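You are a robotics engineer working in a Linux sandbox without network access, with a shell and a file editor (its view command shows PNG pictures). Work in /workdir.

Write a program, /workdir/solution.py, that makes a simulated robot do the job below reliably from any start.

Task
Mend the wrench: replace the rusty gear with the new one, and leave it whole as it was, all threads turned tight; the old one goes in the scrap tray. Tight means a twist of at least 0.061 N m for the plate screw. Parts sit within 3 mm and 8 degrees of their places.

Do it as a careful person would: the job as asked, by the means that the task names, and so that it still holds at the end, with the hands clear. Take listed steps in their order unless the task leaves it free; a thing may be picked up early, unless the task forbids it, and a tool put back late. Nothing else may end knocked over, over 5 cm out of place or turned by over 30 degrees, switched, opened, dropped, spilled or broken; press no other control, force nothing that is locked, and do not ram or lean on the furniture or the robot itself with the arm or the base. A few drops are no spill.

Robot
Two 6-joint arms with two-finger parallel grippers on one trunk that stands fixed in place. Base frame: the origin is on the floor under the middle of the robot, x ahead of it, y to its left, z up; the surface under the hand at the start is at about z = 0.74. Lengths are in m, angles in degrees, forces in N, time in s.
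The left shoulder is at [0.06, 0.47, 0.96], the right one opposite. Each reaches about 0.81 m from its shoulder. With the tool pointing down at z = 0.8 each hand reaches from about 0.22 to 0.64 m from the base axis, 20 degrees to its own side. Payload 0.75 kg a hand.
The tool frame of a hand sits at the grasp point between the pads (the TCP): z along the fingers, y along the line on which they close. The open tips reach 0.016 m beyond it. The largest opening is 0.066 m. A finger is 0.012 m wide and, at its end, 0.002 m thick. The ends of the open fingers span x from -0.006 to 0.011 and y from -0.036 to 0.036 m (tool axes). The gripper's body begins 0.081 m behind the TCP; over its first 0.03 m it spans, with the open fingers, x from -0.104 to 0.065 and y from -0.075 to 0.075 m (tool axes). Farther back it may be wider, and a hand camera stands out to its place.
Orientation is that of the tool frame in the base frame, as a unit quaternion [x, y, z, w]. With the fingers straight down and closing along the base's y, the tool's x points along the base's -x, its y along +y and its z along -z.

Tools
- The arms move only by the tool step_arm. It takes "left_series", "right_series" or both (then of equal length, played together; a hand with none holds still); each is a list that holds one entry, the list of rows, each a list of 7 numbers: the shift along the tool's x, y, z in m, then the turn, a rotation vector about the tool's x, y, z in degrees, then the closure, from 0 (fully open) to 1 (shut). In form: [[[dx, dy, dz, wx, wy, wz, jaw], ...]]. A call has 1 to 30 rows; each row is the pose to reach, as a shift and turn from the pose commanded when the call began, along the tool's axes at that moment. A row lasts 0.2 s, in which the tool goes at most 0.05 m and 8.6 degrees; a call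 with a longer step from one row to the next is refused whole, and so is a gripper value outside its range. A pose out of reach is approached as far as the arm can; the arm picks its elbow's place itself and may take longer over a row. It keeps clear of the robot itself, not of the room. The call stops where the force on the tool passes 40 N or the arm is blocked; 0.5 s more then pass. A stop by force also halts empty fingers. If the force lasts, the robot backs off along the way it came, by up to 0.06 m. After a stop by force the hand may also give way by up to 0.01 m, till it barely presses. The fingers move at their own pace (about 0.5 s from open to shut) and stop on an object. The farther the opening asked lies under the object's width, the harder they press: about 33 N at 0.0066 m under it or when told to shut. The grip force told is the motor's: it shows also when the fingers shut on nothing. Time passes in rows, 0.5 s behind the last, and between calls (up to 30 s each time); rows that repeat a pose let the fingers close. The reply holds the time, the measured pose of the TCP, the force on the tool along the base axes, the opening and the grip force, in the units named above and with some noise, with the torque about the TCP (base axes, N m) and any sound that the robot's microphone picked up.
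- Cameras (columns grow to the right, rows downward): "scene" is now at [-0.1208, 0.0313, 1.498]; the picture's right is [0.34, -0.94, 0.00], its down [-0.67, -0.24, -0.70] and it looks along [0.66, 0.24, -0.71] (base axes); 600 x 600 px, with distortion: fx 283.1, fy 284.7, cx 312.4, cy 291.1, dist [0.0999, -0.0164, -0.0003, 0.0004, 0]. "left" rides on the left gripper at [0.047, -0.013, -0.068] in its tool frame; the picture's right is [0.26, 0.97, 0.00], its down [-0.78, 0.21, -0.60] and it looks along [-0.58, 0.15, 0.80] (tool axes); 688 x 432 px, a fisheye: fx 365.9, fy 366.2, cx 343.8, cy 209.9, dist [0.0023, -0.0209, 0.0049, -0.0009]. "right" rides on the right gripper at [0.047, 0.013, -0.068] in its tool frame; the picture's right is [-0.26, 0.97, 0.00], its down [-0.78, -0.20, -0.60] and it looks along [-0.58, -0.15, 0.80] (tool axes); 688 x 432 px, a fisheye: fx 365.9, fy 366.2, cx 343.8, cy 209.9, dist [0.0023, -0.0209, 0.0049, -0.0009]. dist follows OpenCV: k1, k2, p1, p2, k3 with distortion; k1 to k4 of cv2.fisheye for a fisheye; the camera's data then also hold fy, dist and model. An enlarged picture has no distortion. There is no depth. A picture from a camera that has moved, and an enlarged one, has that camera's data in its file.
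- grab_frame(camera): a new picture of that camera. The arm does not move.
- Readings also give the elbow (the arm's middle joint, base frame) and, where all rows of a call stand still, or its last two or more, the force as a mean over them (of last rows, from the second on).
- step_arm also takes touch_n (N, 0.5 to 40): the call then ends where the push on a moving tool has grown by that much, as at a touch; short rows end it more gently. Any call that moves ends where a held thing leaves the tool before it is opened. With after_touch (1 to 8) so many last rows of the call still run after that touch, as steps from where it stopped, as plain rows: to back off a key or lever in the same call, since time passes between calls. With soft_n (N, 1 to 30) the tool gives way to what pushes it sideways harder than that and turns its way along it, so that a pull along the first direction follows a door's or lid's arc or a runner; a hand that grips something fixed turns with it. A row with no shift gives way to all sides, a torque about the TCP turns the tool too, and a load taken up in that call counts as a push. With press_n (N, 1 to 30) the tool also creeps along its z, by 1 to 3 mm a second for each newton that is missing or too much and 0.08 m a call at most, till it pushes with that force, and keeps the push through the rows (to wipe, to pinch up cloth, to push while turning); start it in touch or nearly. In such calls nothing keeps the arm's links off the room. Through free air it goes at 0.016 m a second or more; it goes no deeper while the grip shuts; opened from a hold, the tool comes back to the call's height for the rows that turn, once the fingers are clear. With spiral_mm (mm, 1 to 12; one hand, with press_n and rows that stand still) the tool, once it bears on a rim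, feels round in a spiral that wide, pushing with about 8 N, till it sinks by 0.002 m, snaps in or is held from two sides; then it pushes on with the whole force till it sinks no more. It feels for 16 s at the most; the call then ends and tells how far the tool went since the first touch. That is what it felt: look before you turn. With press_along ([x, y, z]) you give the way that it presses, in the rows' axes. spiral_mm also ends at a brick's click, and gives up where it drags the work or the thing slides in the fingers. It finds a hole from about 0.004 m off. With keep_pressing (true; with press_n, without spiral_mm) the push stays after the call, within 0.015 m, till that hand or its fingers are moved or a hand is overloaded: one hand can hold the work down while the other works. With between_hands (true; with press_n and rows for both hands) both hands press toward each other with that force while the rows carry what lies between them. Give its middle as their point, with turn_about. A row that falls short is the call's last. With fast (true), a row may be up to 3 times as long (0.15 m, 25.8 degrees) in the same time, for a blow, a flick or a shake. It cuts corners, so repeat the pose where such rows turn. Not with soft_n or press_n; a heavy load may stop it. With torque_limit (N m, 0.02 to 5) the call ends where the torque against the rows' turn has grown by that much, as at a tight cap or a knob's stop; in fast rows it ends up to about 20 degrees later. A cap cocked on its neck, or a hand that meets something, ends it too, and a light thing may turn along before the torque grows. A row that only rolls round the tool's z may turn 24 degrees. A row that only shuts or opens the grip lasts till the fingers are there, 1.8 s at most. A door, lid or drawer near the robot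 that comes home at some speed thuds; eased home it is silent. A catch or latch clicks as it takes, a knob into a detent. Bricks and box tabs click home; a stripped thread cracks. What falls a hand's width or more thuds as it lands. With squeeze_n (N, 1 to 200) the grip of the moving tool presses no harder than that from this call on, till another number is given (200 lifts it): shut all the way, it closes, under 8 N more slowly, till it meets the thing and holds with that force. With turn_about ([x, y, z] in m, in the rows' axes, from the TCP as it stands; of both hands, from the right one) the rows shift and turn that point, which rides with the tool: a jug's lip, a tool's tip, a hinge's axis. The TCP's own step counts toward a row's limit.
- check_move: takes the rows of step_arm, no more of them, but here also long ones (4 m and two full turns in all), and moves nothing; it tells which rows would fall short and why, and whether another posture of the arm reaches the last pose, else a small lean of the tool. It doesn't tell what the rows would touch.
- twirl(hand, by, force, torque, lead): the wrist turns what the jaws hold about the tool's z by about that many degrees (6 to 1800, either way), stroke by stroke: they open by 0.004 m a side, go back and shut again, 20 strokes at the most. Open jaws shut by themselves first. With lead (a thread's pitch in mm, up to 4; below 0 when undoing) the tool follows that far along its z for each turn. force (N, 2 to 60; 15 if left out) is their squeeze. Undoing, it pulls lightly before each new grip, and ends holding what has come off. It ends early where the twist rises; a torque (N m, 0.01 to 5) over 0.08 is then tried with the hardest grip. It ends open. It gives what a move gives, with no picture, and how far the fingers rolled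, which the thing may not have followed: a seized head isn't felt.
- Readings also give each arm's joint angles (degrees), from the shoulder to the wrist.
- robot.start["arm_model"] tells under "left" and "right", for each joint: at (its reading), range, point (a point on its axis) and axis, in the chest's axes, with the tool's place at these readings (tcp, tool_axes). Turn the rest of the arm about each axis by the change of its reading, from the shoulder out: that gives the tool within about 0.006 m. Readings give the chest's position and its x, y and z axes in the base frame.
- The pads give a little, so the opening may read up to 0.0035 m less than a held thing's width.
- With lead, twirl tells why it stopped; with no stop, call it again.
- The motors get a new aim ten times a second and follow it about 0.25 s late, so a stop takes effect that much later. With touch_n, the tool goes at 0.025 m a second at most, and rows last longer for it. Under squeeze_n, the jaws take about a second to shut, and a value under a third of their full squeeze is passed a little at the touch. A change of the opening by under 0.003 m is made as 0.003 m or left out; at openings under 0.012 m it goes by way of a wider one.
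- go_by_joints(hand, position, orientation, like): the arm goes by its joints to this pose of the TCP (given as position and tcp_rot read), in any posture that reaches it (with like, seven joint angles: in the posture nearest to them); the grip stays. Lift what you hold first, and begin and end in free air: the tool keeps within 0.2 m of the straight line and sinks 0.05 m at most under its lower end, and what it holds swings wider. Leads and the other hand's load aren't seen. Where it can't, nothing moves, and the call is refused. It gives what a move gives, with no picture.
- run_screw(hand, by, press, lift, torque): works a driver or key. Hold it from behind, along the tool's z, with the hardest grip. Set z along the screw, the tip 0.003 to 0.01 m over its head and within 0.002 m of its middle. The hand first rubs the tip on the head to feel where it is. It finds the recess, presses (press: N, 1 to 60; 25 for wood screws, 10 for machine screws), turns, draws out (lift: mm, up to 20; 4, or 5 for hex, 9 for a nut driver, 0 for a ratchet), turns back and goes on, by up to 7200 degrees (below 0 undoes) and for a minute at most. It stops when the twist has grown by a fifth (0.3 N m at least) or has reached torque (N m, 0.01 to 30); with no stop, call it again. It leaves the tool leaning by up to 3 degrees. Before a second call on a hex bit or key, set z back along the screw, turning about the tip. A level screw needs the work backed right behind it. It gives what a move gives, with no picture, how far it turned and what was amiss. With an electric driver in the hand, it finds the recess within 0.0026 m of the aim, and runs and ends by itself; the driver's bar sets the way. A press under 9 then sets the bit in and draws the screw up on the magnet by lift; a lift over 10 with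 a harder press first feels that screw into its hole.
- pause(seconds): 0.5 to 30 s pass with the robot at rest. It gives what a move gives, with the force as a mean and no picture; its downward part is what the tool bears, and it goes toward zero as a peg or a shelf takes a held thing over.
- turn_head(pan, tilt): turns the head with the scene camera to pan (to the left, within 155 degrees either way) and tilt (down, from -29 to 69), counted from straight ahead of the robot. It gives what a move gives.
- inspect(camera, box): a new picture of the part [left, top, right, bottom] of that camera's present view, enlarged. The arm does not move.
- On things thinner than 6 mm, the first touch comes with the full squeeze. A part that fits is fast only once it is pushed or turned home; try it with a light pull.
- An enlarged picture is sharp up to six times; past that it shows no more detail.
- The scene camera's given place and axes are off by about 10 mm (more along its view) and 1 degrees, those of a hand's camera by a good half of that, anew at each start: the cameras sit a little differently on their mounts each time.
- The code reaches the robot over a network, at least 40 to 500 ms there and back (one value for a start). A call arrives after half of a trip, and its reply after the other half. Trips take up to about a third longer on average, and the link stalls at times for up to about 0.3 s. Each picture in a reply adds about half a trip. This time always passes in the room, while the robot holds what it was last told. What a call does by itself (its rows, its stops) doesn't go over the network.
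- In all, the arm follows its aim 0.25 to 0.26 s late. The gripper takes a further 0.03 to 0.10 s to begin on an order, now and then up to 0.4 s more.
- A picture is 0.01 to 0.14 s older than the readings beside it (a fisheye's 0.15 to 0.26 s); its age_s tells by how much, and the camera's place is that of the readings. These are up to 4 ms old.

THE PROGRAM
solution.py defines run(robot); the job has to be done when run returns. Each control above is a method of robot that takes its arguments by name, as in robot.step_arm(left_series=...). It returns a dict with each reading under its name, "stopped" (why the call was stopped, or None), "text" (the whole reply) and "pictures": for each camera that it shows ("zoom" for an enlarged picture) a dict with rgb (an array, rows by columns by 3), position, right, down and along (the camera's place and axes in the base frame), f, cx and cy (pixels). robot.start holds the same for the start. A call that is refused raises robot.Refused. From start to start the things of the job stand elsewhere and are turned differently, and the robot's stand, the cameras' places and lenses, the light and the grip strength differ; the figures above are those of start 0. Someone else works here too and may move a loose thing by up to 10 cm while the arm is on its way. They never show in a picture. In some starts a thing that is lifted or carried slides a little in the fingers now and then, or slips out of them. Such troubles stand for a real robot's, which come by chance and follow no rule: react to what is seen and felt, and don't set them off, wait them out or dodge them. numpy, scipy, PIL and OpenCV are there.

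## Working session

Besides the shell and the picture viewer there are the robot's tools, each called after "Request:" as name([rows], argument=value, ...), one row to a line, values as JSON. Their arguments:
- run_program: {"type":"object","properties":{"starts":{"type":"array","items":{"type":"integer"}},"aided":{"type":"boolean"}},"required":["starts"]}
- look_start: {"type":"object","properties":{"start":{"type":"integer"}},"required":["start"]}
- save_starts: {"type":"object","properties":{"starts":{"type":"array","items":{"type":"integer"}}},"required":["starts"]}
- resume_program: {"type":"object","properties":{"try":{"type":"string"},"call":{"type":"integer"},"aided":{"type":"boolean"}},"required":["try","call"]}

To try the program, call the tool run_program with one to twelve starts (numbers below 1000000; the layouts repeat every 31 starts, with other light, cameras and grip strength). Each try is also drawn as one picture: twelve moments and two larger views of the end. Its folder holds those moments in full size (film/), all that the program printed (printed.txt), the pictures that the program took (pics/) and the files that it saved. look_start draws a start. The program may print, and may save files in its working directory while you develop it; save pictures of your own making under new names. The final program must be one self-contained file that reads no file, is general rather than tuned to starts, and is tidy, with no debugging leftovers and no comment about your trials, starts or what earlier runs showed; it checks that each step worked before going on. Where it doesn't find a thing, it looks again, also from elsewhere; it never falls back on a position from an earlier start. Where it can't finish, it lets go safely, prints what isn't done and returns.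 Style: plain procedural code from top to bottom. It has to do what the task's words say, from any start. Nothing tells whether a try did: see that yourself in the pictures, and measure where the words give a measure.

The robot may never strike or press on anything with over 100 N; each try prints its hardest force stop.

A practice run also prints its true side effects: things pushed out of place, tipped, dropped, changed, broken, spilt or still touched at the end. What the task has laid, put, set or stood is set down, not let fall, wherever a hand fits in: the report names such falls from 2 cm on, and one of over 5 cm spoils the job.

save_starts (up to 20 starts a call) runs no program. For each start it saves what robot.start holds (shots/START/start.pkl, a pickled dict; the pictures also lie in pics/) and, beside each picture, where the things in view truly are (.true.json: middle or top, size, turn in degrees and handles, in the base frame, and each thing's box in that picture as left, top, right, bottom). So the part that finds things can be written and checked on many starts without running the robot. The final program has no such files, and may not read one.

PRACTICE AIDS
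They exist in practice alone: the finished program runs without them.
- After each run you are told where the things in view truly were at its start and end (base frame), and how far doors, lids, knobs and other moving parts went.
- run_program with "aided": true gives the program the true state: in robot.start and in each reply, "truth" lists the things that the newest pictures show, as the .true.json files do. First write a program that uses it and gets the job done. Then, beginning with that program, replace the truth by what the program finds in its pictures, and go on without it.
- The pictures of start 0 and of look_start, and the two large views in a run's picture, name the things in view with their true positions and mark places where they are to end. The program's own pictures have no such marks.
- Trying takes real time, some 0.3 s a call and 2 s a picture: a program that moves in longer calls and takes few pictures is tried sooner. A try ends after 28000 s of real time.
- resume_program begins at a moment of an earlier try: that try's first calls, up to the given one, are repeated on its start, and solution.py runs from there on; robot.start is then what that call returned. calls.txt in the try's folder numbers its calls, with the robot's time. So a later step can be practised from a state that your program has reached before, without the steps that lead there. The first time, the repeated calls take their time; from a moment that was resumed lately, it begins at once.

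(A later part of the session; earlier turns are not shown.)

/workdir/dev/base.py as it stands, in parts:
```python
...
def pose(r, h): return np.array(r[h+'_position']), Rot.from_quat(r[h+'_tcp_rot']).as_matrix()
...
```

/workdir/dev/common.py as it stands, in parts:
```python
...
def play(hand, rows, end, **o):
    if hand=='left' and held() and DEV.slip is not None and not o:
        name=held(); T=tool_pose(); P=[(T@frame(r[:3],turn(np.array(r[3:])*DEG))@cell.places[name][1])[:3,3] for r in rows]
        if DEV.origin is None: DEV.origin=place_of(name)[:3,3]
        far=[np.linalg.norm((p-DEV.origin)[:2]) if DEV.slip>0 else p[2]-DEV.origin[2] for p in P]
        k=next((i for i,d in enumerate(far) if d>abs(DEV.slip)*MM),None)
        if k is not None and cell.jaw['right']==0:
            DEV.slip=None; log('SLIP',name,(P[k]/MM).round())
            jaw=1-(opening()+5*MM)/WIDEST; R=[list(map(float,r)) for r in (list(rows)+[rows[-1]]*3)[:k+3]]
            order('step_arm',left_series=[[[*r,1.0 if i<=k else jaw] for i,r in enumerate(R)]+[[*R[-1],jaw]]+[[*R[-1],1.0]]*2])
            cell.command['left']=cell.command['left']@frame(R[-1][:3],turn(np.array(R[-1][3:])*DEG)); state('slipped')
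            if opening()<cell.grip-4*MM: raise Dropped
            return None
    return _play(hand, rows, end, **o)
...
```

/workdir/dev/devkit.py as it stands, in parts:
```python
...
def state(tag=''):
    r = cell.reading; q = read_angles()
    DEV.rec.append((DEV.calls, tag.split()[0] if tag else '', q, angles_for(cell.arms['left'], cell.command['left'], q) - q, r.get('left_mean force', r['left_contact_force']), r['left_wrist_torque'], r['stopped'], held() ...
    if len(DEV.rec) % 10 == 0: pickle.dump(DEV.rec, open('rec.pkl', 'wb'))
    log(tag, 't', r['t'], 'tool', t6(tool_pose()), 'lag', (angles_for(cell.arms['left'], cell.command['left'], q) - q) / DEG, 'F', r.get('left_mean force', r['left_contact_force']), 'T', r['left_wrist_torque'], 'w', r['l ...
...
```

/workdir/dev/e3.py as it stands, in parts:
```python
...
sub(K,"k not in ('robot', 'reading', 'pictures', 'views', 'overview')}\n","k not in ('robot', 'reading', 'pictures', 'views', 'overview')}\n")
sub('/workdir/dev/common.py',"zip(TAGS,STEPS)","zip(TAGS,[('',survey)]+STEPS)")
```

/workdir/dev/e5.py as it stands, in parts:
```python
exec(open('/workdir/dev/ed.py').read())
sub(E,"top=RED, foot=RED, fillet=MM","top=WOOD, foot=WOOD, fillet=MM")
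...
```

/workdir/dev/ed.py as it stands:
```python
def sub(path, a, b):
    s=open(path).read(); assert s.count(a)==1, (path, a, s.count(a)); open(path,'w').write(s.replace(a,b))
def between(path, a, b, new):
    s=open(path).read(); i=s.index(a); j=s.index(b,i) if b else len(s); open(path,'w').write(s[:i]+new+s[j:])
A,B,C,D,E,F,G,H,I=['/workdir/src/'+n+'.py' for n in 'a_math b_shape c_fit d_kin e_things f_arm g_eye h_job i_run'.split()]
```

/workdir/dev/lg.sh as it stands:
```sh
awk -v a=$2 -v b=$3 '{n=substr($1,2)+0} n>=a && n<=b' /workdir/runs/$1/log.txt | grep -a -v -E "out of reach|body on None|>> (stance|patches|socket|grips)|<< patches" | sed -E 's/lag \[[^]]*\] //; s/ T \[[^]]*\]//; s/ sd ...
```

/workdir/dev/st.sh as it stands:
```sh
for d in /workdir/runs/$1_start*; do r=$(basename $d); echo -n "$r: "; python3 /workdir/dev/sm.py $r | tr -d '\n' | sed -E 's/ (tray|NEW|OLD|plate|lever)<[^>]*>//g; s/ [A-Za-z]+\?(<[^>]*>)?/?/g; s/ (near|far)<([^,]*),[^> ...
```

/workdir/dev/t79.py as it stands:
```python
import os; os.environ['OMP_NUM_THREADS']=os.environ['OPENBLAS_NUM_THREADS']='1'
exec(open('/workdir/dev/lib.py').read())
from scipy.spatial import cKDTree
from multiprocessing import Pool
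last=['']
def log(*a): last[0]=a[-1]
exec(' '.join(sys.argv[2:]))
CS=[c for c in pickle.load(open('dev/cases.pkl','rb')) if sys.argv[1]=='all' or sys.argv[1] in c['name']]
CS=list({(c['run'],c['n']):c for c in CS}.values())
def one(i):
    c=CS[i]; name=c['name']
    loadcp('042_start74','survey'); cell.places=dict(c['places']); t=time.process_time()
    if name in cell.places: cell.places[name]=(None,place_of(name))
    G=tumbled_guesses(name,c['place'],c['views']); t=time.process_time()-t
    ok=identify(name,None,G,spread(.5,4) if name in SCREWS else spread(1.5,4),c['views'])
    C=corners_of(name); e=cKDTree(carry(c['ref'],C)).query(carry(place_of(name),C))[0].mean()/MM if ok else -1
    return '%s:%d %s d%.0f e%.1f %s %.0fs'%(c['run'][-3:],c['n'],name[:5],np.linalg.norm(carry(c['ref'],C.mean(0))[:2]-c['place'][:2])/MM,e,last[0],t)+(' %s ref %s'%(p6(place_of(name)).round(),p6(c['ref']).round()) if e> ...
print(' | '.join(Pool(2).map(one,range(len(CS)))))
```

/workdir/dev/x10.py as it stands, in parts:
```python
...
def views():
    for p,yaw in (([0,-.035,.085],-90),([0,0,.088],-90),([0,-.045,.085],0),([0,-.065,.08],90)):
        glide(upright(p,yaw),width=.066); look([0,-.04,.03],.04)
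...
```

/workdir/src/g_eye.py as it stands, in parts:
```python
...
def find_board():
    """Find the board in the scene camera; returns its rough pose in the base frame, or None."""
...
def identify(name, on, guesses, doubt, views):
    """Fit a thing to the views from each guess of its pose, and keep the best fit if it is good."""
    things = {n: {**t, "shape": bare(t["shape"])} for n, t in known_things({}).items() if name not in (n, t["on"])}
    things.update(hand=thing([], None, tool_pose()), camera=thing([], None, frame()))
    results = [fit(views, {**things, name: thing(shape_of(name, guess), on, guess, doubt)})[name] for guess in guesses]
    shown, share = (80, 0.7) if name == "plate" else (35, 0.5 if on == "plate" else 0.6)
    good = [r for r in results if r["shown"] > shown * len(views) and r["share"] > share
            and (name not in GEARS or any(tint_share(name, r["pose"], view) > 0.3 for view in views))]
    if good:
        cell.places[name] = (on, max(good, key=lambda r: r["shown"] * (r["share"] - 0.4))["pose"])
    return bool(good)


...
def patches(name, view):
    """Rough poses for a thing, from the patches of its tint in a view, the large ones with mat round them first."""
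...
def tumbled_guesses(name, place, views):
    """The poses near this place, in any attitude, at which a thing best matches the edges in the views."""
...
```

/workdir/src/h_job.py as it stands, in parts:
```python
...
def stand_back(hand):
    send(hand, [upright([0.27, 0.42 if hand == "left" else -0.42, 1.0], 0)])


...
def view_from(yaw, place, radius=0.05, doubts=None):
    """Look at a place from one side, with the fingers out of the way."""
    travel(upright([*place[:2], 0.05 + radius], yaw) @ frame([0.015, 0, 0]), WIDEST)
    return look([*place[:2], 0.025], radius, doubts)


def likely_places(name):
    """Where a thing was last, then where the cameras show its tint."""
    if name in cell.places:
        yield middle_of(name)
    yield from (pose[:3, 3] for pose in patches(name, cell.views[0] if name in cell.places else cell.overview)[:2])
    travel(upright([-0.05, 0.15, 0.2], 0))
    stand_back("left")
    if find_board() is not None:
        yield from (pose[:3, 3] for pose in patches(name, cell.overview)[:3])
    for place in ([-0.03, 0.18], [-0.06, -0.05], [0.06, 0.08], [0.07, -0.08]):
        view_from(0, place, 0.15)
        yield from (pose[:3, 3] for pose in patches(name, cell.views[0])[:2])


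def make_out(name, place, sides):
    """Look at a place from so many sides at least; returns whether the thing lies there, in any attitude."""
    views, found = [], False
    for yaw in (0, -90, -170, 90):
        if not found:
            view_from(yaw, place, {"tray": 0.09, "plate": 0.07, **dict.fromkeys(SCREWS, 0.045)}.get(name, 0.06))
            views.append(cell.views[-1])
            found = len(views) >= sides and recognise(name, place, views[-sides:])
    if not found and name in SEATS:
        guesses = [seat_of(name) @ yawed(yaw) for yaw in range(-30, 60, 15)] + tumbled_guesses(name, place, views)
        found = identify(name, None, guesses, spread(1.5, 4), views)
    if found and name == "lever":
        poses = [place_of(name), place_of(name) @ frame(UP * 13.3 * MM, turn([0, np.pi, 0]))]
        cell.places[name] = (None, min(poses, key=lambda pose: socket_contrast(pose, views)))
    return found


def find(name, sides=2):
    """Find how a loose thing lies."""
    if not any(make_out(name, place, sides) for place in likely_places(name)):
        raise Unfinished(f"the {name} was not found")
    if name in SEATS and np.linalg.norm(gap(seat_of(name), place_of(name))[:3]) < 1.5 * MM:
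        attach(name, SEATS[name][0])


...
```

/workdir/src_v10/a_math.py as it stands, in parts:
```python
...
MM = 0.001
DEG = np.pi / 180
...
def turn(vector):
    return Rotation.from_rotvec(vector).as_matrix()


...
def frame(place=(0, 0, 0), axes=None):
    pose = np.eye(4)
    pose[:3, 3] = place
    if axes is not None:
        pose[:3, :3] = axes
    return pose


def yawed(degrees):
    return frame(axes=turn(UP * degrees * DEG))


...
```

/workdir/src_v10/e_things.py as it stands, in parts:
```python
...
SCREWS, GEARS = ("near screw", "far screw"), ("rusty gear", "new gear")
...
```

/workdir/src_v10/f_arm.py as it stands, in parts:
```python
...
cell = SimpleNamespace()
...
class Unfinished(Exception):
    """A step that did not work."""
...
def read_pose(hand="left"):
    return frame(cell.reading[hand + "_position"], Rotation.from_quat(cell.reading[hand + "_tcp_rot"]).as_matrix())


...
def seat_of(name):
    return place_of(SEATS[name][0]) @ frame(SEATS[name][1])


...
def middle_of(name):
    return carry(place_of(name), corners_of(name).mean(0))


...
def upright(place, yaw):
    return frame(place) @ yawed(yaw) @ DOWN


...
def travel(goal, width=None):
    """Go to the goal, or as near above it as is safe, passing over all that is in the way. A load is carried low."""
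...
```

```bash
cd /workdir && cat > /tmp/e.py <<'E'
exec(open('/workdir/dev/ed.py').read())
sub(G,'''    shown, share = (80, 0.7) if name == "plate" else (35, 0.5 if on == "plate" else 0.6)
''','''    stray = name in SCREWS and on is None
    shown, share = (80, 0.7) if name == "plate" else (48 if stray else 35, 0.5 if on == "plate" else 0.6)
''')
sub(G,'and (name not in GEARS or any(','and (not (stray or name in GEARS) or any(')
sub('/workdir/dev/common.py',"turn(np.array(R[-1][3:])*DEG)); state('slipped')","turn(np.array(R[-1][3:])*DEG))\n            if cell.reading['stopped']: cell.command['left']=read_pose(); cell.slack*=0\n            state('slipped')")
E
python3 /tmp/e.py; python3 dev/t79.py screw | sed -E 's/ +/ /g'; for r in 204 186; do grep -a "<< patches" runs/047_start$r/log.txt | sed -E 's/array//g; s/ +/ /g; s/\.[0-9]*//g; s/<< patches//' | tail -6 | cut -c1-200; done; grep -a truth runs/047_start186/log.txt | tail -2 | cut -c1-250
```

```text
[642]  [([-52, -1, 169]), ([-174, -1 , 180 ])]
[646]  [([-51, -3, 173 ]), ([-169, -37 , 180 ])]
[651]  [([-51, 0, 169]), ([-172, -86 , 180 ])]
[841]  [([-36, -15, 49 ]), ([-33, 44, 135 ]), ([-171, 306, 96]), ([ 47, 153 , -90 ]), ([-137, -59, 90 ]), ([ 76, 153 , -90 ]), ([-83, -31 , 0 ])]
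[879]  [([ 20, 223, 173]), ([-65, 96, 156 ]), ([-23, 27, 129]), ([-190 , -1, 0 ]), ([-190 , -199, 0 ]), ([-150, -53, 128]), ([-190 , 100, 0 ]), ([-190, -79, 0])]
[934]  [([-23, 28, 129]), ([ -60, -175, 60]), ([-61, -85, 0]), ([-61 , -11, 0 ])]
[1012]  [([-49, 24, 147]), ([-172, 29 , 180 ])]
[1016]  [([-43, 22 , 152 ]), ([-167 , -10, 180 ])]
[1021]  [([-45, 27, 139]), ([-171, -52, 180 ])]
[1123]  [([-129 , 15, 31]), ([-176 , 35, 180 ])]
[1127]  [([-98, 31 , 57]), ([-172, -10, 180])]
[1132]  [([-104 , 20, 100 ]), ([-175 , -52, 180 ])]
[1241]    truth plate (-0 -18 28) y0 t0; plate screw (-13 -50 23) y-146 t21; plate screw (-88 69 -3) y-67 t80
[1280]    truth ratchet pawl (-0 -29 6) y-1 t0; gear (-82 134 0) y-123 t0; plate (-0 -18 28) y0 t0; plate screw (-13 -50 23) y-146 t21; lever (-68 -82 0) y0 t0; rusty gear (-0 0 6) y1 t0; wrench body (-0 -119 0) y0 t0; scrap tray (75 214 0) y0 t0multiprocessing.pool.RemoteTraceback: 
"""
Traceback (most recent call last):
  File "/workdir/dev/t79.py", line 14, in one
    G=tumbled_guesses(name,c['place'],c['views']); t=time.process_time()-t
  File "/workdir/src/g_eye.py", line 251, in tumbled_guesses
    fields = [edge_field(view, max(blur, 2)) for view, blur in zip(views, blurs)]
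              ~~~~~~~~~~^^^^^^^^^^^^^^^^^^^^
  File "/workdir/src/g_eye.py", line 207, in edge_field
    placed = [(SCREW, place_of(name)) for name in SCREWS if bottom_of(name) == "body"]
                                                            ~~~~~~~~~^^^^^^
  File "/workdir/src/f_arm.py", line 136, in bottom_of
    return bottom_of(cell.places[name][0]) if name != "hand" and cell.places[name][0] else name
                                                                 ~~~~~~~~~~~^^^^^^
KeyError: 'far screw'
"""

The above exception was the direct cause of the following exception:

Traceback (most recent call last):
  File "/workdir/dev/t79.py", line 18, in <module>
    print(' | '.join(Pool(2).map(one,range(len(CS)))))
                     ~~~~~~~~~~~^^^^^^^^^^^^^^^^^^^^
KeyError: 'far screw'
```

```bash
cd /workdir && cat > /tmp/e.py <<'E'
exec(open('/workdir/dev/ed.py').read())
between(H,'def likely_places(name):','def make_out(','''def likely_places(name):
    """Where a thing was last, then where the cameras show its tint, the plainest patches first."""
    if name in cell.places:
        yield middle_of(name)
    lists = [patches(name, cell.views[0] if name in cell.places else cell.overview)]
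    yield from (pose[:3, 3] for pose in lists[0][:2])
    travel(upright([-0.05, 0.15, 0.2], 0))
    stand_back("left")
    if find_board() is not None:
        lists.append(patches(name, cell.overview))
        yield from (pose[:3, 3] for pose in lists[-1][:3])
    for yaw, *place in ((0, -30, 180), (-90, -90, 90), (-90, -90, -80), (0, -60, -50), (0, 60, 80), (0, 70, -80)):
        view_from(yaw, np.array(place) * MM, 0.15)
        lists.append(patches(name, cell.views[0]))
        yield from (pose[:3, 3] for pose in lists[-1][:2])
    yield from (pose[:3, 3] for poses in lists for pose in poses[2:6])


''')
sub(H,'''    if not any(make_out(name, place, sides) for place in likely_places(name)):
        raise Unfinished(f"the {name} was not found")
''','''    tried = []
    for place in likely_places(name):
        if all(np.linalg.norm((place - other)[:2]) > 10 * MM for other in tried):
            if make_out(name, place, sides):
                break
            tried.append(place)
    else:
        raise Unfinished(f"the {name} was not found")
''')
sub(H,'''        guesses = [seat_of(name) @ yawed(yaw) for yaw in range(-30, 60, 15)] + tumbled_guesses(name, place, views)
''','''        guesses = tumbled_guesses(name, place, views)
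        guesses += [seat_of(name) @ yawed(yaw) for yaw in range(-30, 60, 15) if name in GEARS]
''')
sub('/workdir/dev/t79.py',"cell.places=dict(c['places'])","cell.places={**dict.fromkeys(SCREWS,(None,frame([1,1,0]))),**c['places']}")
E
python3 /tmp/e.py; python3 dev/t79.py screw | sed -E 's/ +/ /g'; grep -a "identify plate True 30" runs/047_start193/log.txt | tail -3 | cut -c1-200
```

```text
t71:752 far s d7 e0.5 88%/223 3s | 124:497 near d10 e0.5 64%/208 3s | 124:704 far s d49 e0.4 85%/205 3s | 125:696 far s d48 e0.2 89%/206 3s | 128:436 near d11 e0.5 78%/193 3s | 128:572 far s d13 e0.7 68%/205 3s | 128:757 far s d33 e0.3 88%/127 3s | 129:431 near d3 e0.3 89%/194 3s | 129:652 near d5 e0.2 87%/213 3s | 131:528 far s d5 e0.6 74%/202 3s | 131:889 far s d43 e0.2 87%/124 3s | 134:506 near d11 e0.4 78%/101 3s | 137:424 far s d33 e0.4 89%/169 3s
[442] identify plate True 30 guesses 3.1s [25 28 26 16] [459. 459. 458. 458.] [-40.62  75.24   3.74  -7.    -0.68  -5.84] 89%/927
[837] identify plate True 30 guesses 3.7s [13 29 28  9] [435. 435. 434. 434.] [-46.03  83.99   6.09   5.15   1.43   0.98] 86%/940
[1092] identify plate True 30 guesses 3.2s [22 20 10 12] [296. 294. 294. 293.] [-88.55  16.28   8.07  -0.16  -0.46 -22.34] 69%/991
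```

```bash
cd /workdir && sh dev/lg.sh 047_start193 1092 1140 170 | grep -E "identify plate|plate on|plate [0-9]" | head -14
```

```text
[1092] identify plate False 1 guesses 0.0s [0] [-0.] [-2.07 2.13 0. 0. 0. -1.27] 0%/0
[1092] identify plate False 2 guesses 0.2s [1 0] [ -49. -125.] [-88.8 16.26 0. 0. 0. -25.01] 30%/489
[1092] identify plate True 30 guesses 3.2s [22 20 10 12] [296. 294. 294. 293.] [-88.55 16.28 8.07 -0.16 -0.46 -22.34] 69%/991
[1098] fit 0.2s board 92%/252 body 97%/92 pawl 49%/75 plate 55%/341 rusty gear 75%/90 near screw 16%/106 far screw 20%/108
[1098] plate on None [-0.33 2.52 27.79 -0.02 0.27 0.4 ]
[1124] >> make_out plate 2 
[1132] identify plate False 1 guesses 0.1s [0] [13.] [-2.21 1.61 27.26 0.24 -0.35 -0.19] 43%/407
[1132] identify plate False 0 guesses 0.0s [] []
[1136] identify plate False 1 guesses 0.1s [0] [21.] [ 0.36 2.13 28.18 -0.92 0.96 -0.38] 44%/427
[1136] identify plate False 0 guesses 0.0s [] []
```

```bash
cd /workdir && sed -i 's/for yaw in range(-30, 60, 15) if name in GEARS\]/for yaw in range(-30, 60, 15) if name in ("lever", *GEARS)]/' src/h_job.py && python3 dev/lint.py | tail -2 && cat dev/x20.py && python3 dev/mk.py dev/x20.py; rm -rf src_v11; cp -r src src_v11; df -h /workdir | tail -1
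```

```text
calibrate shadows {'miss'}
1824 lines
def run(robot): whole(robot)
/dev/vda        252G   22G   60G  27% /
```

Request:
run_program(starts=[71,74,75,77,217,218,219,220,221,222,223,224], aided=true)

```text
start 71: the program ran to its end; ended at 1563 s after 1002 calls; force stops 0; side effects: none; picture: runs/048_start71/film.png
truly, at the start (base frame, m): gear middle [0.327, 0.16, 0.779], turned -102.0 degrees; ratchet cover plate middle [0.415, 0.07, 0.786], turned -90.0 degrees; plate screw middle [0.403, 0.038, 0.78], turned -90.0 degrees; plate screw middle [0.427, 0.038, 0.78], turned -90.0 degrees; red reversing lever middle [0.415, 0.05, 0.791], turned -90.0 degrees; rusty gear middle [0.415, 0.088, 0.785], turned -90.0 degrees; scrap tray top [0.49, 0.303, 0.756], turned -90.0 degrees; wrench body middle [0.415, -0.031, 0.766], turned -90.0 degrees; yellow t-handle hex key middle [0.47, -0.277, 0.811], turned -90.0 degrees; blue work board middle [0.45, 0.018, 0.767], turned -90.0 degrees; scrap tray middle [0.49, 0.303, 0.766], turned -90.0 degrees
truly, at the end (base frame, m): gear middle [0.415, 0.087, 0.785], turned -90.0 degrees; ratchet cover plate middle [0.416, 0.069, 0.786], turned -91.0 degrees; plate screw middle [0.403, 0.038, 0.78], turned 121.0 degrees; plate screw middle [0.427, 0.038, 0.78], turned -41.0 degrees; red reversing lever middle [0.415, 0.049, 0.791], turned -90.0 degrees; rusty gear middle [0.491, 0.303, 0.783], turned 0.0 degrees; scrap tray top [0.491, 0.303, 0.756], turned -90.0 degrees; yellow t-handle hex key middle [0.47, -0.277, 0.811], turned -90.0 degrees; scrap tray middle [0.491, 0.303, 0.766], turned -90.0 degrees

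start 74: the program ran to its end; ended at 1522 s after 986 calls; force stops 0; side effects: none; picture: runs/048_start74/film.png
truly, at the start (base frame, m): gear middle [0.506, 0.095, 0.779], turned 12.0 degrees; ratchet cover plate middle [0.415, 0.07, 0.786], turned -90.0 degrees; plate screw middle [0.403, 0.038, 0.78], turned -90.0 degrees; plate screw middle [0.427, 0.038, 0.78], turned -90.0 degrees; red reversing lever middle [0.415, 0.05, 0.791], turned -90.0 degrees; rusty gear middle [0.415, 0.088, 0.785], turned -90.0 degrees; scrap tray top [0.49, 0.303, 0.756], turned -90.0 degrees; wrench body middle [0.415, -0.031, 0.766], turned -90.0 degrees; blue work board middle [0.45, 0.018, 0.767], turned -90.0 degrees; yellow t-handle hex key middle [0.47, -0.277, 0.811], turned -90.0 degrees; scrap tray middle [0.49, 0.303, 0.766], turned -90.0 degrees; wrench leaflet middle [0.737, 0.012, 0.873], turned -89.0 degrees
truly, at the end (base frame, m): gear middle [0.416, 0.088, 0.785], turned -90.0 degrees; ratchet cover plate middle [0.416, 0.07, 0.786], turned -90.0 degrees; plate screw middle [0.403, 0.039, 0.78], turned 43.0 degrees; plate screw middle [0.427, 0.039, 0.78], turned 132.0 degrees; red reversing lever middle [0.416, 0.05, 0.791], turned -90.0 degrees; rusty gear middle [0.492, 0.302, 0.783], turned 0.0 degrees; scrap tray top [0.491, 0.303, 0.756], turned -90.0 degrees; yellow t-handle hex key middle [0.47, -0.277, 0.811], turned -90.0 degrees; scrap tray middle [0.491, 0.303, 0.766], turned -90.0 degrees

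start 75: the program ran to its end; ended at 1772 s after 1112 calls; force stops 0; side effects: none; picture: runs/048_start75/film.png
truly, at the start (base frame, m): gear middle [0.387, 0.147, 0.779], turned -130.0 degrees; ratchet cover plate middle [0.465, 0.07, 0.786], turned -90.0 degrees; red reversing lever middle [0.465, 0.05, 0.791], turned -90.0 degrees; rusty gear middle [0.465, 0.088, 0.785], turned -90.0 degrees; scrap tray top [0.54, 0.303, 0.756], turned -90.0 degrees; wrench body middle [0.465, -0.031, 0.766], turned -90.0 degrees; yellow t-handle hex key middle [0.52, -0.277, 0.811], turned -90.0 degrees; blue work board middle [0.5, 0.018, 0.767], turned -90.0 degrees; scrap tray middle [0.54, 0.303, 0.766], turned -90.0 degrees
truly, at the end (base frame, m): gear middle [0.464, 0.089, 0.785], turned -90.0 degrees; ratchet cover plate middle [0.465, 0.071, 0.786], turned -89.0 degrees; plate screw middle [0.453, 0.039, 0.78], turned 154.0 degrees; plate screw middle [0.477, 0.039, 0.78], turned -11.0 degrees; red reversing lever middle [0.465, 0.051, 0.791], turned -89.0 degrees; rusty gear middle [0.541, 0.303, 0.783], turned 0.0 degrees; scrap tray top [0.54, 0.304, 0.756], turned -90.0 degrees; yellow t-handle hex key middle [0.52, -0.276, 0.811], turned -90.0 degrees; scrap tray middle [0.54, 0.304, 0.766], turned -90.0 degrees

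start 77: the program ran to its end; ended at 1938 s after 1048 calls; force stops 0; side effects: none; picture: runs/048_start77/film.png
truly, at the start (base frame, m): gear middle [0.505, 0.048, 0.779], turned 18.0 degrees; ratchet cover plate middle [0.415, 0.07, 0.786], turned -90.0 degrees; plate screw middle [0.403, 0.038, 0.78], turned -90.0 degrees; plate screw middle [0.427, 0.038, 0.78], turned -90.0 degrees; red reversing lever middle [0.415, 0.05, 0.791], turned -90.0 degrees; rusty gear middle [0.415, 0.088, 0.785], turned -90.0 degrees; scrap tray top [0.49, 0.303, 0.756], turned -90.0 degrees; scrap tray middle [0.49, 0.303, 0.766], turned -90.0 degrees; wrench body middle [0.415, -0.031, 0.766], turned -90.0 degrees; yellow t-handle hex key middle [0.47, -0.277, 0.811], turned -90.0 degrees; blue work board middle [0.45, 0.018, 0.767], turned -90.0 degrees
truly, at the end (base frame, m): gear middle [0.416, 0.088, 0.785], turned -90.0 degrees; ratchet cover plate middle [0.416, 0.07, 0.786], turned -91.0 degrees; plate screw middle [0.403, 0.039, 0.78], turned 55.0 degrees; plate screw middle [0.427, 0.039, 0.78], turned 147.0 degrees; red reversing lever middle [0.415, 0.05, 0.791], turned -91.0 degrees; rusty gear middle [0.491, 0.303, 0.783], turned 0.0 degrees; scrap tray top [0.491, 0.303, 0.756], turned -90.0 degrees; yellow t-handle hex key middle [0.47, -0.277, 0.811], turned -90.0 degrees; scrap tray middle [0.491, 0.303, 0.766], turned -90.0 degrees

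start 217: the program ran to its end; ended at 1703 s after 1046 calls; force stops 0; side effects: none; picture: runs/048_start217/film.png
truly, at the start (base frame, m): gear middle [0.333, 0.223, 0.779], turned 147.0 degrees; ratchet cover plate middle [0.415, 0.07, 0.786], turned -90.0 degrees; plate screw middle [0.403, 0.038, 0.78], turned -90.0 degrees; plate screw middle [0.427, 0.038, 0.78], turned -90.0 degrees; red reversing lever middle [0.415, 0.05, 0.791], turned -90.0 degrees; rusty gear middle [0.415, 0.088, 0.785], turned -90.0 degrees; scrap tray top [0.49, 0.303, 0.756], turned -90.0 degrees; scrap tray middle [0.49, 0.303, 0.766], turned -90.0 degrees; wrench body middle [0.415, -0.031, 0.766], turned -90.0 degrees; blue work board middle [0.45, 0.018, 0.767], turned -90.0 degrees; yellow t-handle hex key middle [0.47, -0.277, 0.811], turned -90.0 degrees
truly, at the end (base frame, m): gear middle [0.416, 0.088, 0.785], turned -90.0 degrees; ratchet cover plate middle [0.416, 0.07, 0.786], turned -91.0 degrees; plate screw middle [0.403, 0.039, 0.78], turned 125.0 degrees; plate screw middle [0.427, 0.039, 0.78], turned 128.0 degrees; red reversing lever middle [0.415, 0.05, 0.791], turned -91.0 degrees; rusty gear middle [0.492, 0.302, 0.783], turned 0.0 degrees; scrap tray top [0.491, 0.303, 0.756], turned -90.0 degrees; yellow t-handle hex key middle [0.47, -0.277, 0.811], turned -90.0 degrees; scrap tray middle [0.491, 0.303, 0.766], turned -90.0 degrees

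start 218: the program ran to its end; ended at 1617 s after 1008 calls; force stops 0; side effects: none; picture: runs/048_start218/film.png
truly, at the start (base frame, m): gear middle [0.458, 0.058, 0.779], turned 154.0 degrees; ratchet cover plate middle [0.365, 0.07, 0.786], turned -90.0 degrees; plate screw middle [0.353, 0.038, 0.78], turned -90.0 degrees; plate screw middle [0.377, 0.038, 0.78], turned -90.0 degrees; red reversing lever middle [0.365, 0.05, 0.791], turned -90.0 degrees; rusty gear middle [0.365, 0.088, 0.785], turned -90.0 degrees; scrap tray top [0.44, 0.303, 0.756], turned -90.0 degrees; wrench body middle [0.365, -0.031, 0.766], turned -90.0 degrees; blue work board middle [0.4, 0.018, 0.767], turned -90.0 degrees; yellow t-handle hex key middle [0.42, -0.277, 0.811], turned -90.0 degrees; scrap tray middle [0.44, 0.303, 0.766], turned -90.0 degrees; wrench leaflet middle [0.74, 0.138, 0.873], turned -96.0 degrees
truly, at the end (base frame, m): gear middle [0.365, 0.088, 0.785], turned -90.0 degrees; ratchet cover plate middle [0.365, 0.07, 0.786], turned -91.0 degrees; plate screw middle [0.353, 0.037, 0.78], turned 13.0 degrees; plate screw middle [0.377, 0.037, 0.78], turned 22.0 degrees; red reversing lever middle [0.365, 0.05, 0.791], turned -90.0 degrees; rusty gear middle [0.441, 0.302, 0.783], turned 0.0 degrees; scrap tray top [0.44, 0.303, 0.756], turned -90.0 degrees; yellow t-handle hex key middle [0.42, -0.277, 0.811], turned -90.0 degrees; scrap tray middle [0.44, 0.303, 0.766], turned -90.0 degrees

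start 219: the program ran to its end; ended at 1618 s after 1061 calls; force stops 0; side effects: none; picture: runs/048_start219/film.png
truly, at the start (base frame, m): gear middle [0.368, 0.084, 0.779], turned 55.0 degrees; ratchet cover plate middle [0.465, 0.07, 0.786], turned -90.0 degrees; plate screw middle [0.453, 0.038, 0.78], turned -90.0 degrees; red reversing lever middle [0.465, 0.05, 0.791], turned -90.0 degrees; rusty gear middle [0.465, 0.088, 0.785], turned -90.0 degrees; scrap tray top [0.54, 0.303, 0.756], turned -90.0 degrees; wrench body middle [0.465, -0.031, 0.766], turned -90.0 degrees; blue work board middle [0.5, 0.018, 0.767], turned -90.0 degrees; yellow t-handle hex key middle [0.52, -0.277, 0.811], turned -90.0 degrees; scrap tray middle [0.54, 0.303, 0.766], turned -90.0 degrees
truly, at the end (base frame, m): gear middle [0.465, 0.089, 0.785], turned -89.0 degrees; ratchet cover plate middle [0.465, 0.071, 0.786], turned -91.0 degrees; plate screw middle [0.452, 0.039, 0.78], turned 146.0 degrees; plate screw middle [0.476, 0.039, 0.78], turned 124.0 degrees; red reversing lever middle [0.464, 0.051, 0.791], turned -90.0 degrees; rusty gear middle [0.542, 0.304, 0.783], turned 0.0 degrees; scrap tray top [0.54, 0.304, 0.756], turned -90.0 degrees; yellow t-handle hex key middle [0.52, -0.276, 0.811], turned -90.0 degrees; scrap tray middle [0.54, 0.304, 0.766], turned -90.0 degrees

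start 220: the program ran to its end; ended at 1904 s after 1192 calls; force stops 0; side effects: none; picture: runs/048_start220/film.png
truly, at the start (base frame, m): gear middle [0.324, 0.042, 0.779], turned 132.0 degrees; ratchet cover plate middle [0.415, 0.07, 0.786], turned -90.0 degrees; plate screw middle [0.403, 0.038, 0.78], turned -90.0 degrees; plate screw middle [0.427, 0.038, 0.78], turned -90.0 degrees; red reversing lever middle [0.415, 0.05, 0.791], turned -90.0 degrees; rusty gear middle [0.415, 0.088, 0.785], turned -90.0 degrees; scrap tray top [0.49, 0.303, 0.756], turned -90.0 degrees; yellow t-handle hex key middle [0.47, -0.277, 0.811], turned -90.0 degrees; wrench body middle [0.415, -0.031, 0.766], turned -90.0 degrees; scrap tray middle [0.49, 0.303, 0.766], turned -90.0 degrees; blue work board middle [0.45, 0.018, 0.767], turned -90.0 degrees
truly, at the end (base frame, m): gear middle [0.415, 0.089, 0.785], turned -89.0 degrees; ratchet cover plate middle [0.415, 0.071, 0.786], turned -90.0 degrees; plate screw middle [0.403, 0.039, 0.78], turned -23.0 degrees; plate screw middle [0.427, 0.039, 0.78], turned -162.0 degrees; red reversing lever middle [0.415, 0.05, 0.791], turned -90.0 degrees; rusty gear middle [0.49, 0.304, 0.783], turned 0.0 degrees; scrap tray top [0.49, 0.303, 0.756], turned -90.0 degrees; yellow t-handle hex key middle [0.47, -0.277, 0.811], turned -90.0 degrees; scrap tray middle [0.49, 0.303, 0.766], turned -90.0 degrees

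start 221: the program ran to its end; ended at 1901 s after 1223 calls; force stops 0; side effects: none; picture: runs/048_start221/film.png
truly, at the start (base frame, m): gear middle [0.552, 0.105, 0.779], turned -72.0 degrees; ratchet cover plate middle [0.465, 0.07, 0.786], turned -90.0 degrees; plate screw middle [0.453, 0.038, 0.78], turned -90.0 degrees; red reversing lever middle [0.465, 0.05, 0.791], turned -90.0 degrees; rusty gear middle [0.465, 0.088, 0.785], turned -90.0 degrees; scrap tray top [0.54, 0.303, 0.756], turned -90.0 degrees; scrap tray middle [0.54, 0.303, 0.766], turned -90.0 degrees; wrench body middle [0.465, -0.031, 0.766], turned -90.0 degrees; blue work board middle [0.5, 0.018, 0.767], turned -90.0 degrees; yellow t-handle hex key middle [0.52, -0.277, 0.811], turned -90.0 degrees
truly, at the end (base frame, m): gear middle [0.466, 0.089, 0.785], turned -90.0 degrees; ratchet cover plate middle [0.466, 0.071, 0.786], turned -91.0 degrees; plate screw middle [0.453, 0.039, 0.78], turned 139.0 degrees; plate screw middle [0.477, 0.039, 0.78], turned 42.0 degrees; red reversing lever middle [0.465, 0.051, 0.791], turned -90.0 degrees; rusty gear middle [0.542, 0.303, 0.783], turned -90.0 degrees; scrap tray top [0.541, 0.303, 0.756], turned -90.0 degrees; yellow t-handle hex key middle [0.52, -0.277, 0.811], turned -90.0 degrees; scrap tray middle [0.541, 0.303, 0.766], turned -90.0 degrees

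start 222: the program ran to its end; ended at 1479 s after 977 calls; force stops 0; side effects: none; picture: runs/048_start222/film.png
truly, at the start (base frame, m): gear middle [0.388, 0.222, 0.779], turned -143.0 degrees; ratchet cover plate middle [0.415, 0.07, 0.786], turned -90.0 degrees; plate screw middle [0.403, 0.038, 0.78], turned -90.0 degrees; plate screw middle [0.427, 0.038, 0.78], turned -90.0 degrees; red reversing lever middle [0.415, 0.05, 0.791], turned -90.0 degrees; rusty gear middle [0.415, 0.088, 0.785], turned -90.0 degrees; scrap tray top [0.49, 0.303, 0.756], turned -90.0 degrees; wrench body middle [0.415, -0.031, 0.766], turned -90.0 degrees; blue work board middle [0.45, 0.018, 0.767], turned -90.0 degrees; yellow t-handle hex key middle [0.47, -0.277, 0.811], turned -90.0 degrees; scrap tray middle [0.49, 0.303, 0.766], turned -90.0 degrees
truly, at the end (base frame, m): gear middle [0.416, 0.088, 0.785], turned -89.0 degrees; ratchet cover plate middle [0.416, 0.069, 0.786], turned -90.0 degrees; plate screw middle [0.403, 0.038, 0.78], turned 149.0 degrees; plate screw middle [0.427, 0.038, 0.78], turned 30.0 degrees; red reversing lever middle [0.416, 0.05, 0.791], turned -89.0 degrees; rusty gear middle [0.494, 0.301, 0.783], turned -1.0 degrees; scrap tray top [0.491, 0.303, 0.756], turned -90.0 degrees; yellow t-handle hex key middle [0.471, -0.277, 0.811], turned -90.0 degrees; scrap tray middle [0.491, 0.303, 0.766], turned -90.0 degrees

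start 223: the program ran to its end; ended at 1536 s after 1031 calls; force stops 0; side effects: none; picture: runs/048_start223/film.png
truly, at the start (base frame, m): gear middle [0.543, 0.065, 0.779], turned -179.0 degrees; ratchet cover plate middle [0.465, 0.07, 0.786], turned -90.0 degrees; plate screw middle [0.453, 0.038, 0.78], turned -90.0 degrees; plate screw middle [0.477, 0.038, 0.78], turned -90.0 degrees; red reversing lever middle [0.465, 0.05, 0.791], turned -90.0 degrees; rusty gear middle [0.465, 0.088, 0.785], turned -90.0 degrees; scrap tray top [0.54, 0.303, 0.756], turned -90.0 degrees; wrench body middle [0.465, -0.031, 0.766], turned -90.0 degrees; blue work board middle [0.5, 0.018, 0.767], turned -90.0 degrees; yellow t-handle hex key middle [0.52, -0.277, 0.811], turned -90.0 degrees; scrap tray middle [0.54, 0.303, 0.766], turned -90.0 degrees; wrench leaflet middle [0.775, -0.034, 0.873], turned -91.0 degrees
truly, at the end (base frame, m): gear middle [0.465, 0.088, 0.785], turned -90.0 degrees; ratchet cover plate middle [0.465, 0.07, 0.786], turned -90.0 degrees; plate screw middle [0.453, 0.039, 0.78], turned 142.0 degrees; plate screw middle [0.477, 0.039, 0.78], turned 120.0 degrees; red reversing lever middle [0.465, 0.05, 0.791], turned -90.0 degrees; rusty gear middle [0.541, 0.302, 0.783], turned 0.0 degrees; scrap tray top [0.541, 0.303, 0.756], turned -90.0 degrees; yellow t-handle hex key middle [0.52, -0.277, 0.811], turned -90.0 degrees; scrap tray middle [0.541, 0.303, 0.766], turned -90.0 degrees

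start 224: the program ran to its end; ended at 1477 s after 997 calls; force stops 0; side effects: none; picture: runs/048_start224/film.png
truly, at the start (base frame, m): gear middle [0.517, 0.173, 0.779], turned 28.0 degrees; ratchet cover plate middle [0.465, 0.07, 0.786], turned -90.0 degrees; plate screw middle [0.453, 0.038, 0.78], turned -90.0 degrees; plate screw middle [0.477, 0.038, 0.78], turned -90.0 degrees; red reversing lever middle [0.465, 0.05, 0.791], turned -90.0 degrees; rusty gear middle [0.465, 0.088, 0.785], turned -90.0 degrees; scrap tray top [0.54, 0.303, 0.756], turned -90.0 degrees; scrap tray middle [0.54, 0.303, 0.766], turned -90.0 degrees; wrench body middle [0.465, -0.031, 0.766], turned -90.0 degrees; yellow t-handle hex key middle [0.52, -0.277, 0.811], turned -90.0 degrees; blue work board middle [0.5, 0.018, 0.767], turned -90.0 degrees
truly, at the end (base frame, m): gear middle [0.465, 0.089, 0.785], turned -90.0 degrees; ratchet cover plate middle [0.465, 0.071, 0.786], turned -90.0 degrees; plate screw middle [0.452, 0.039, 0.78], turned 47.0 degrees; plate screw middle [0.476, 0.039, 0.78], turned 45.0 degrees; red reversing lever middle [0.465, 0.051, 0.791], turned -90.0 degrees; rusty gear middle [0.541, 0.304, 0.783], turned 0.0 degrees; scrap tray top [0.54, 0.304, 0.756], turned -90.0 degrees; yellow t-handle hex key middle [0.52, -0.276, 0.811], turned -90.0 degrees; scrap tray middle [0.54, 0.304, 0.766], turned -90.0 degrees
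```

```bash
cd /workdir && python3 dev/t76.py 048 2>&1 | tail -40; sh dev/st.sh 048 2>&1 | tail -40; python3 dev/lint.py | tail; wc -l src/*.py
```

```text
217 p(-87,60,0,0,0,-90) + + l(-69,-72,0)
218 p(-80,148,8,0,0,1) + + l(-70,-73,0)
219 p(-80,148,8,0,0,0) + + l(-69,-70,0)
220 p(-79,148,8,0,0,0) (15° ok) up (? ok) n(-31,-51,6) n(-15,74,4) stickT + + l(-65,-105,0)
221 p(-79,148,8,0,0,0) (ok 24°) + l(-69,-71,0)
222 p(-87,60,0,0,0,-90) + + l(-68,-72,0)
223 p(-80,148,8,0,0,0) + + l(-69,-71,0)
224 p(-79,148,8,0,0,0) + + l(-69,-70,0)
t71 p(-86,-16,0,0,0,-90) (30° ok) up + + l(-69,-72,0)
t74 p(-78,146,8,0,0,0) + + l(-69,-73,0)
t75 p(-87,-15,0,0,0,-90) (27° 24°) + l(-67,-72,0)
t77 p(-79,149,8,0,0,0) + + l(-70,-71,0)
048_start217:  | [26](lever) POPh | [82](plate) 4.0 4.0uuuuuuuuuuuuuuuuuuuuuu 8.8 8.8h | [354](OLD) STOP[slip] [384](OLD)h | [439](NEW) [478]seat(NEW)h | [515](plate) [542]seat(plate)h | 8.6 8.6 [587](near)ddXddddddddXddXdS T11 T14 [781](far)dddXddddddXddXdX T15 T10 3.7 3.8 | [981](lever) [1004]seat(lever)h SNAP |
048_start218:  | [26](lever) POPh | [84](plate) 3.8 3.8uuuuuuuuuuuuuuuuuuuuuuuu 9.0 9.0h | [352](OLD)h | [404](NEW) [444]seat(NEW)h | [479](plate) [506]seat(plate)h | 8.7 8.9 [563](near)dddddddddXdX T10 T16 [719](far)ddddddddddXdS T9 T12 4.1 4.2 | [901](lever) [928]seat(lever)hhh SNAP |
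048_start219:  | [26](lever) POPh | [84](plate) 4.0 4.0uuuuuuuuuuuuuuuuuuuuuu 8.7 8.8h | [356](OLD)h | [412](NEW) [452]seat(NEW) STOP[slip] [454](NEW) [490]seat(NEW)h | [529](plate) [555]seat(plate)h | 8.6 8.6 [598](near)dddddddddXdS T10 T15 [758](far)ddddddddddXddSdX T10 T11 3.8 3.9 | [967](lever) [995]seat(lever)hh F21 SNAP F21 |
048_start220:  | [26](lever) POPh | [83](plate) 3.9 4.0uuuuuuuuuuuuuuuuuuuuuuu 8.8 8.9h | [354](OLD)h | [406](NEW) [444]seat(NEW)h | [481](plate) [508]seat(plate)h | 12 8.7 [554]stand_up(near)? 8.6?? [584](near) 5.8 !hh [634](near) 4.3 [659]stick_in(near)hhh 8.7 8.7 [732](near)ddddddddddXdS T11 T6 T8 [939](far)dddddddddXddSdX T9 T9 4.0 4.0 | [1124](lever) [1150]seat(lever)h SNAP F20 |
048_start221:  | [26](lever) POPh | [80](plate) 4.0 4.2uuuuuuuuuuuuuuuuuuuuuu 8.8 8.9h | [368](OLD) STOP[slip] [401](OLD)????????? !h [555](OLD)h | [613](NEW) !h [669](NEW) [703]seat(NEW)h | [735](plate) [760]seat(plate)h | 8.9 8.5 [813](near)dddddddddXddXdX T13 T12 [980](far)dddddddddXdX T12 T9 3.9 4.0 | [1150](lever) [1179]seat(lever)h SNAP F21 |
048_start222:  | [26](lever) POPh | [81](plate) 4.0 3.9uuuuuuuuuuuuuuuuuuuuuuu 8.8 8.8h | [362](OLD)h | [415](NEW) [448]seat(NEW)h | [486](plate) [510]seat(plate)h | 8.6 8.7 [564](near)ddddddddddXdX T12 T12 [730](far)dddddddXddXddXdS T12 T15 3.9 3.9 | [913](lever) [941]seat(lever)h SNAP |
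048_start223:  | [26](lever) POPh | [81](plate) 4.2 4.0uuuuuuuuuuuuuuuuuuuuuu 8.5 8.8h | [362](OLD)h | [417](NEW) !h [461](NEW) [503]seat(NEW)h | [542](plate) [568]seat(plate)h | 8.6 8.8 [620](near)ddddddddddXddXdX T11 T13 [804](far)dddddddddXdX T10 T9 3.8 3.9 | [964](lever) [990]seat(lever)h F20 SNAP F22 |
048_start224:  | [26](lever) POPh | [88](plate) 3.9 4.0uuuuuuuuuuuuuuuuuuuuuuu 8.8 8.8h | [382](OLD)h | [438](NEW) [476]seat(NEW)h | [512](plate) [538]seat(plate)h | 8.8 9.0 [593](near)ddddddddddXdX T13 T7 [760](far)ddddddddddXdX T12 T9 3.9 3.8 | [937](lever) [961]seat(lever)h SNAP |
048_start71:  | [26](lever) POPh | [84](plate) 4.0 3.9uuuuuuuuuuuuuuuuuuuuuuu 8.8 9.0h | [353](OLD)h | [407](NEW) [446]seat(NEW)h | [487](plate) [513]seat(plate)h | 9.8 8.9 [570]stand_up(near) 8.8 8.9 [593](near)dddddddddXddXdX T9 T16 [768](far)dddddddddXdS T12 T7 3.9 3.9 | [937](lever) [962]seat(lever)h SNAP |
048_start74:  | [26](lever) POPh | [90](plate) 3.9 4.0uuuuuuuuuuuuuuuuuuuuuuu 8.9 9.0?????h | [392](OLD)h | [444](NEW) [480]seat(NEW)h | [519](plate) [546]seat(plate)h | 8.7 8.9 [599](near)ddddddXdddXdS T10 T14 [750](far)dddddddddXdS T11 T15 3.5 3.5 | [911](lever) [939]seat(lever)h SNAP |
048_start75:  | [26](lever) POPh | [86](plate) 3.7 3.8uuuuuuuuuuuuuuuuuuuuuuuu 8.6 8.4hh | [402](OLD)h | [458](NEW) [506]seat(NEW)h | [550](plate) [576]seat(plate)h | 7.9 8.1 [632](near)ddddddddddXdX T12 T9 [812](far)dddddddddXddXddXdX T9 T8 3.7 3.9 | [1040](lever) [1067]seat(lever)h F20 SNAP F20 |
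048_start77:  | [26](lever) POPh | [85](plate) 3.8 4.0uuuuuuuuuuuuuuuuuuuuuuu 8.5 8.7h | [374](OLD)h | [428](NEW) !h [486](NEW) [522]seat(NEW)h | [556](plate) [586]seat(plate)h | 8.5 8.6 [640](near)dXdddddddddXdX T8 T8 [805](far)dddddXdddXddXdX T13 T14 3.7 3.9 | [983](lever) [1011]seat(lever)h SNAP |
facing_edges shadows {'look'}
edge_strength shadows {'look'}
edge_candidates shadows {'look'}
samples_in_view shadows {'look'}
settle shadows {'miss'}
best_step shadows {'miss'}
poses_after shadows {'thing'}
fit shadows {'thing'}
calibrate shadows {'miss'}
1824 lines
  100 src/a_math.py
  114 src/b_shape.py
  170 src/c_fit.py
   45 src/d_kin.py
   71 src/e_things.py
  388 src/f_arm.py
  298 src/g_eye.py
  596 src/h_job.py
   41 src/i_run.py
 1823 total
```

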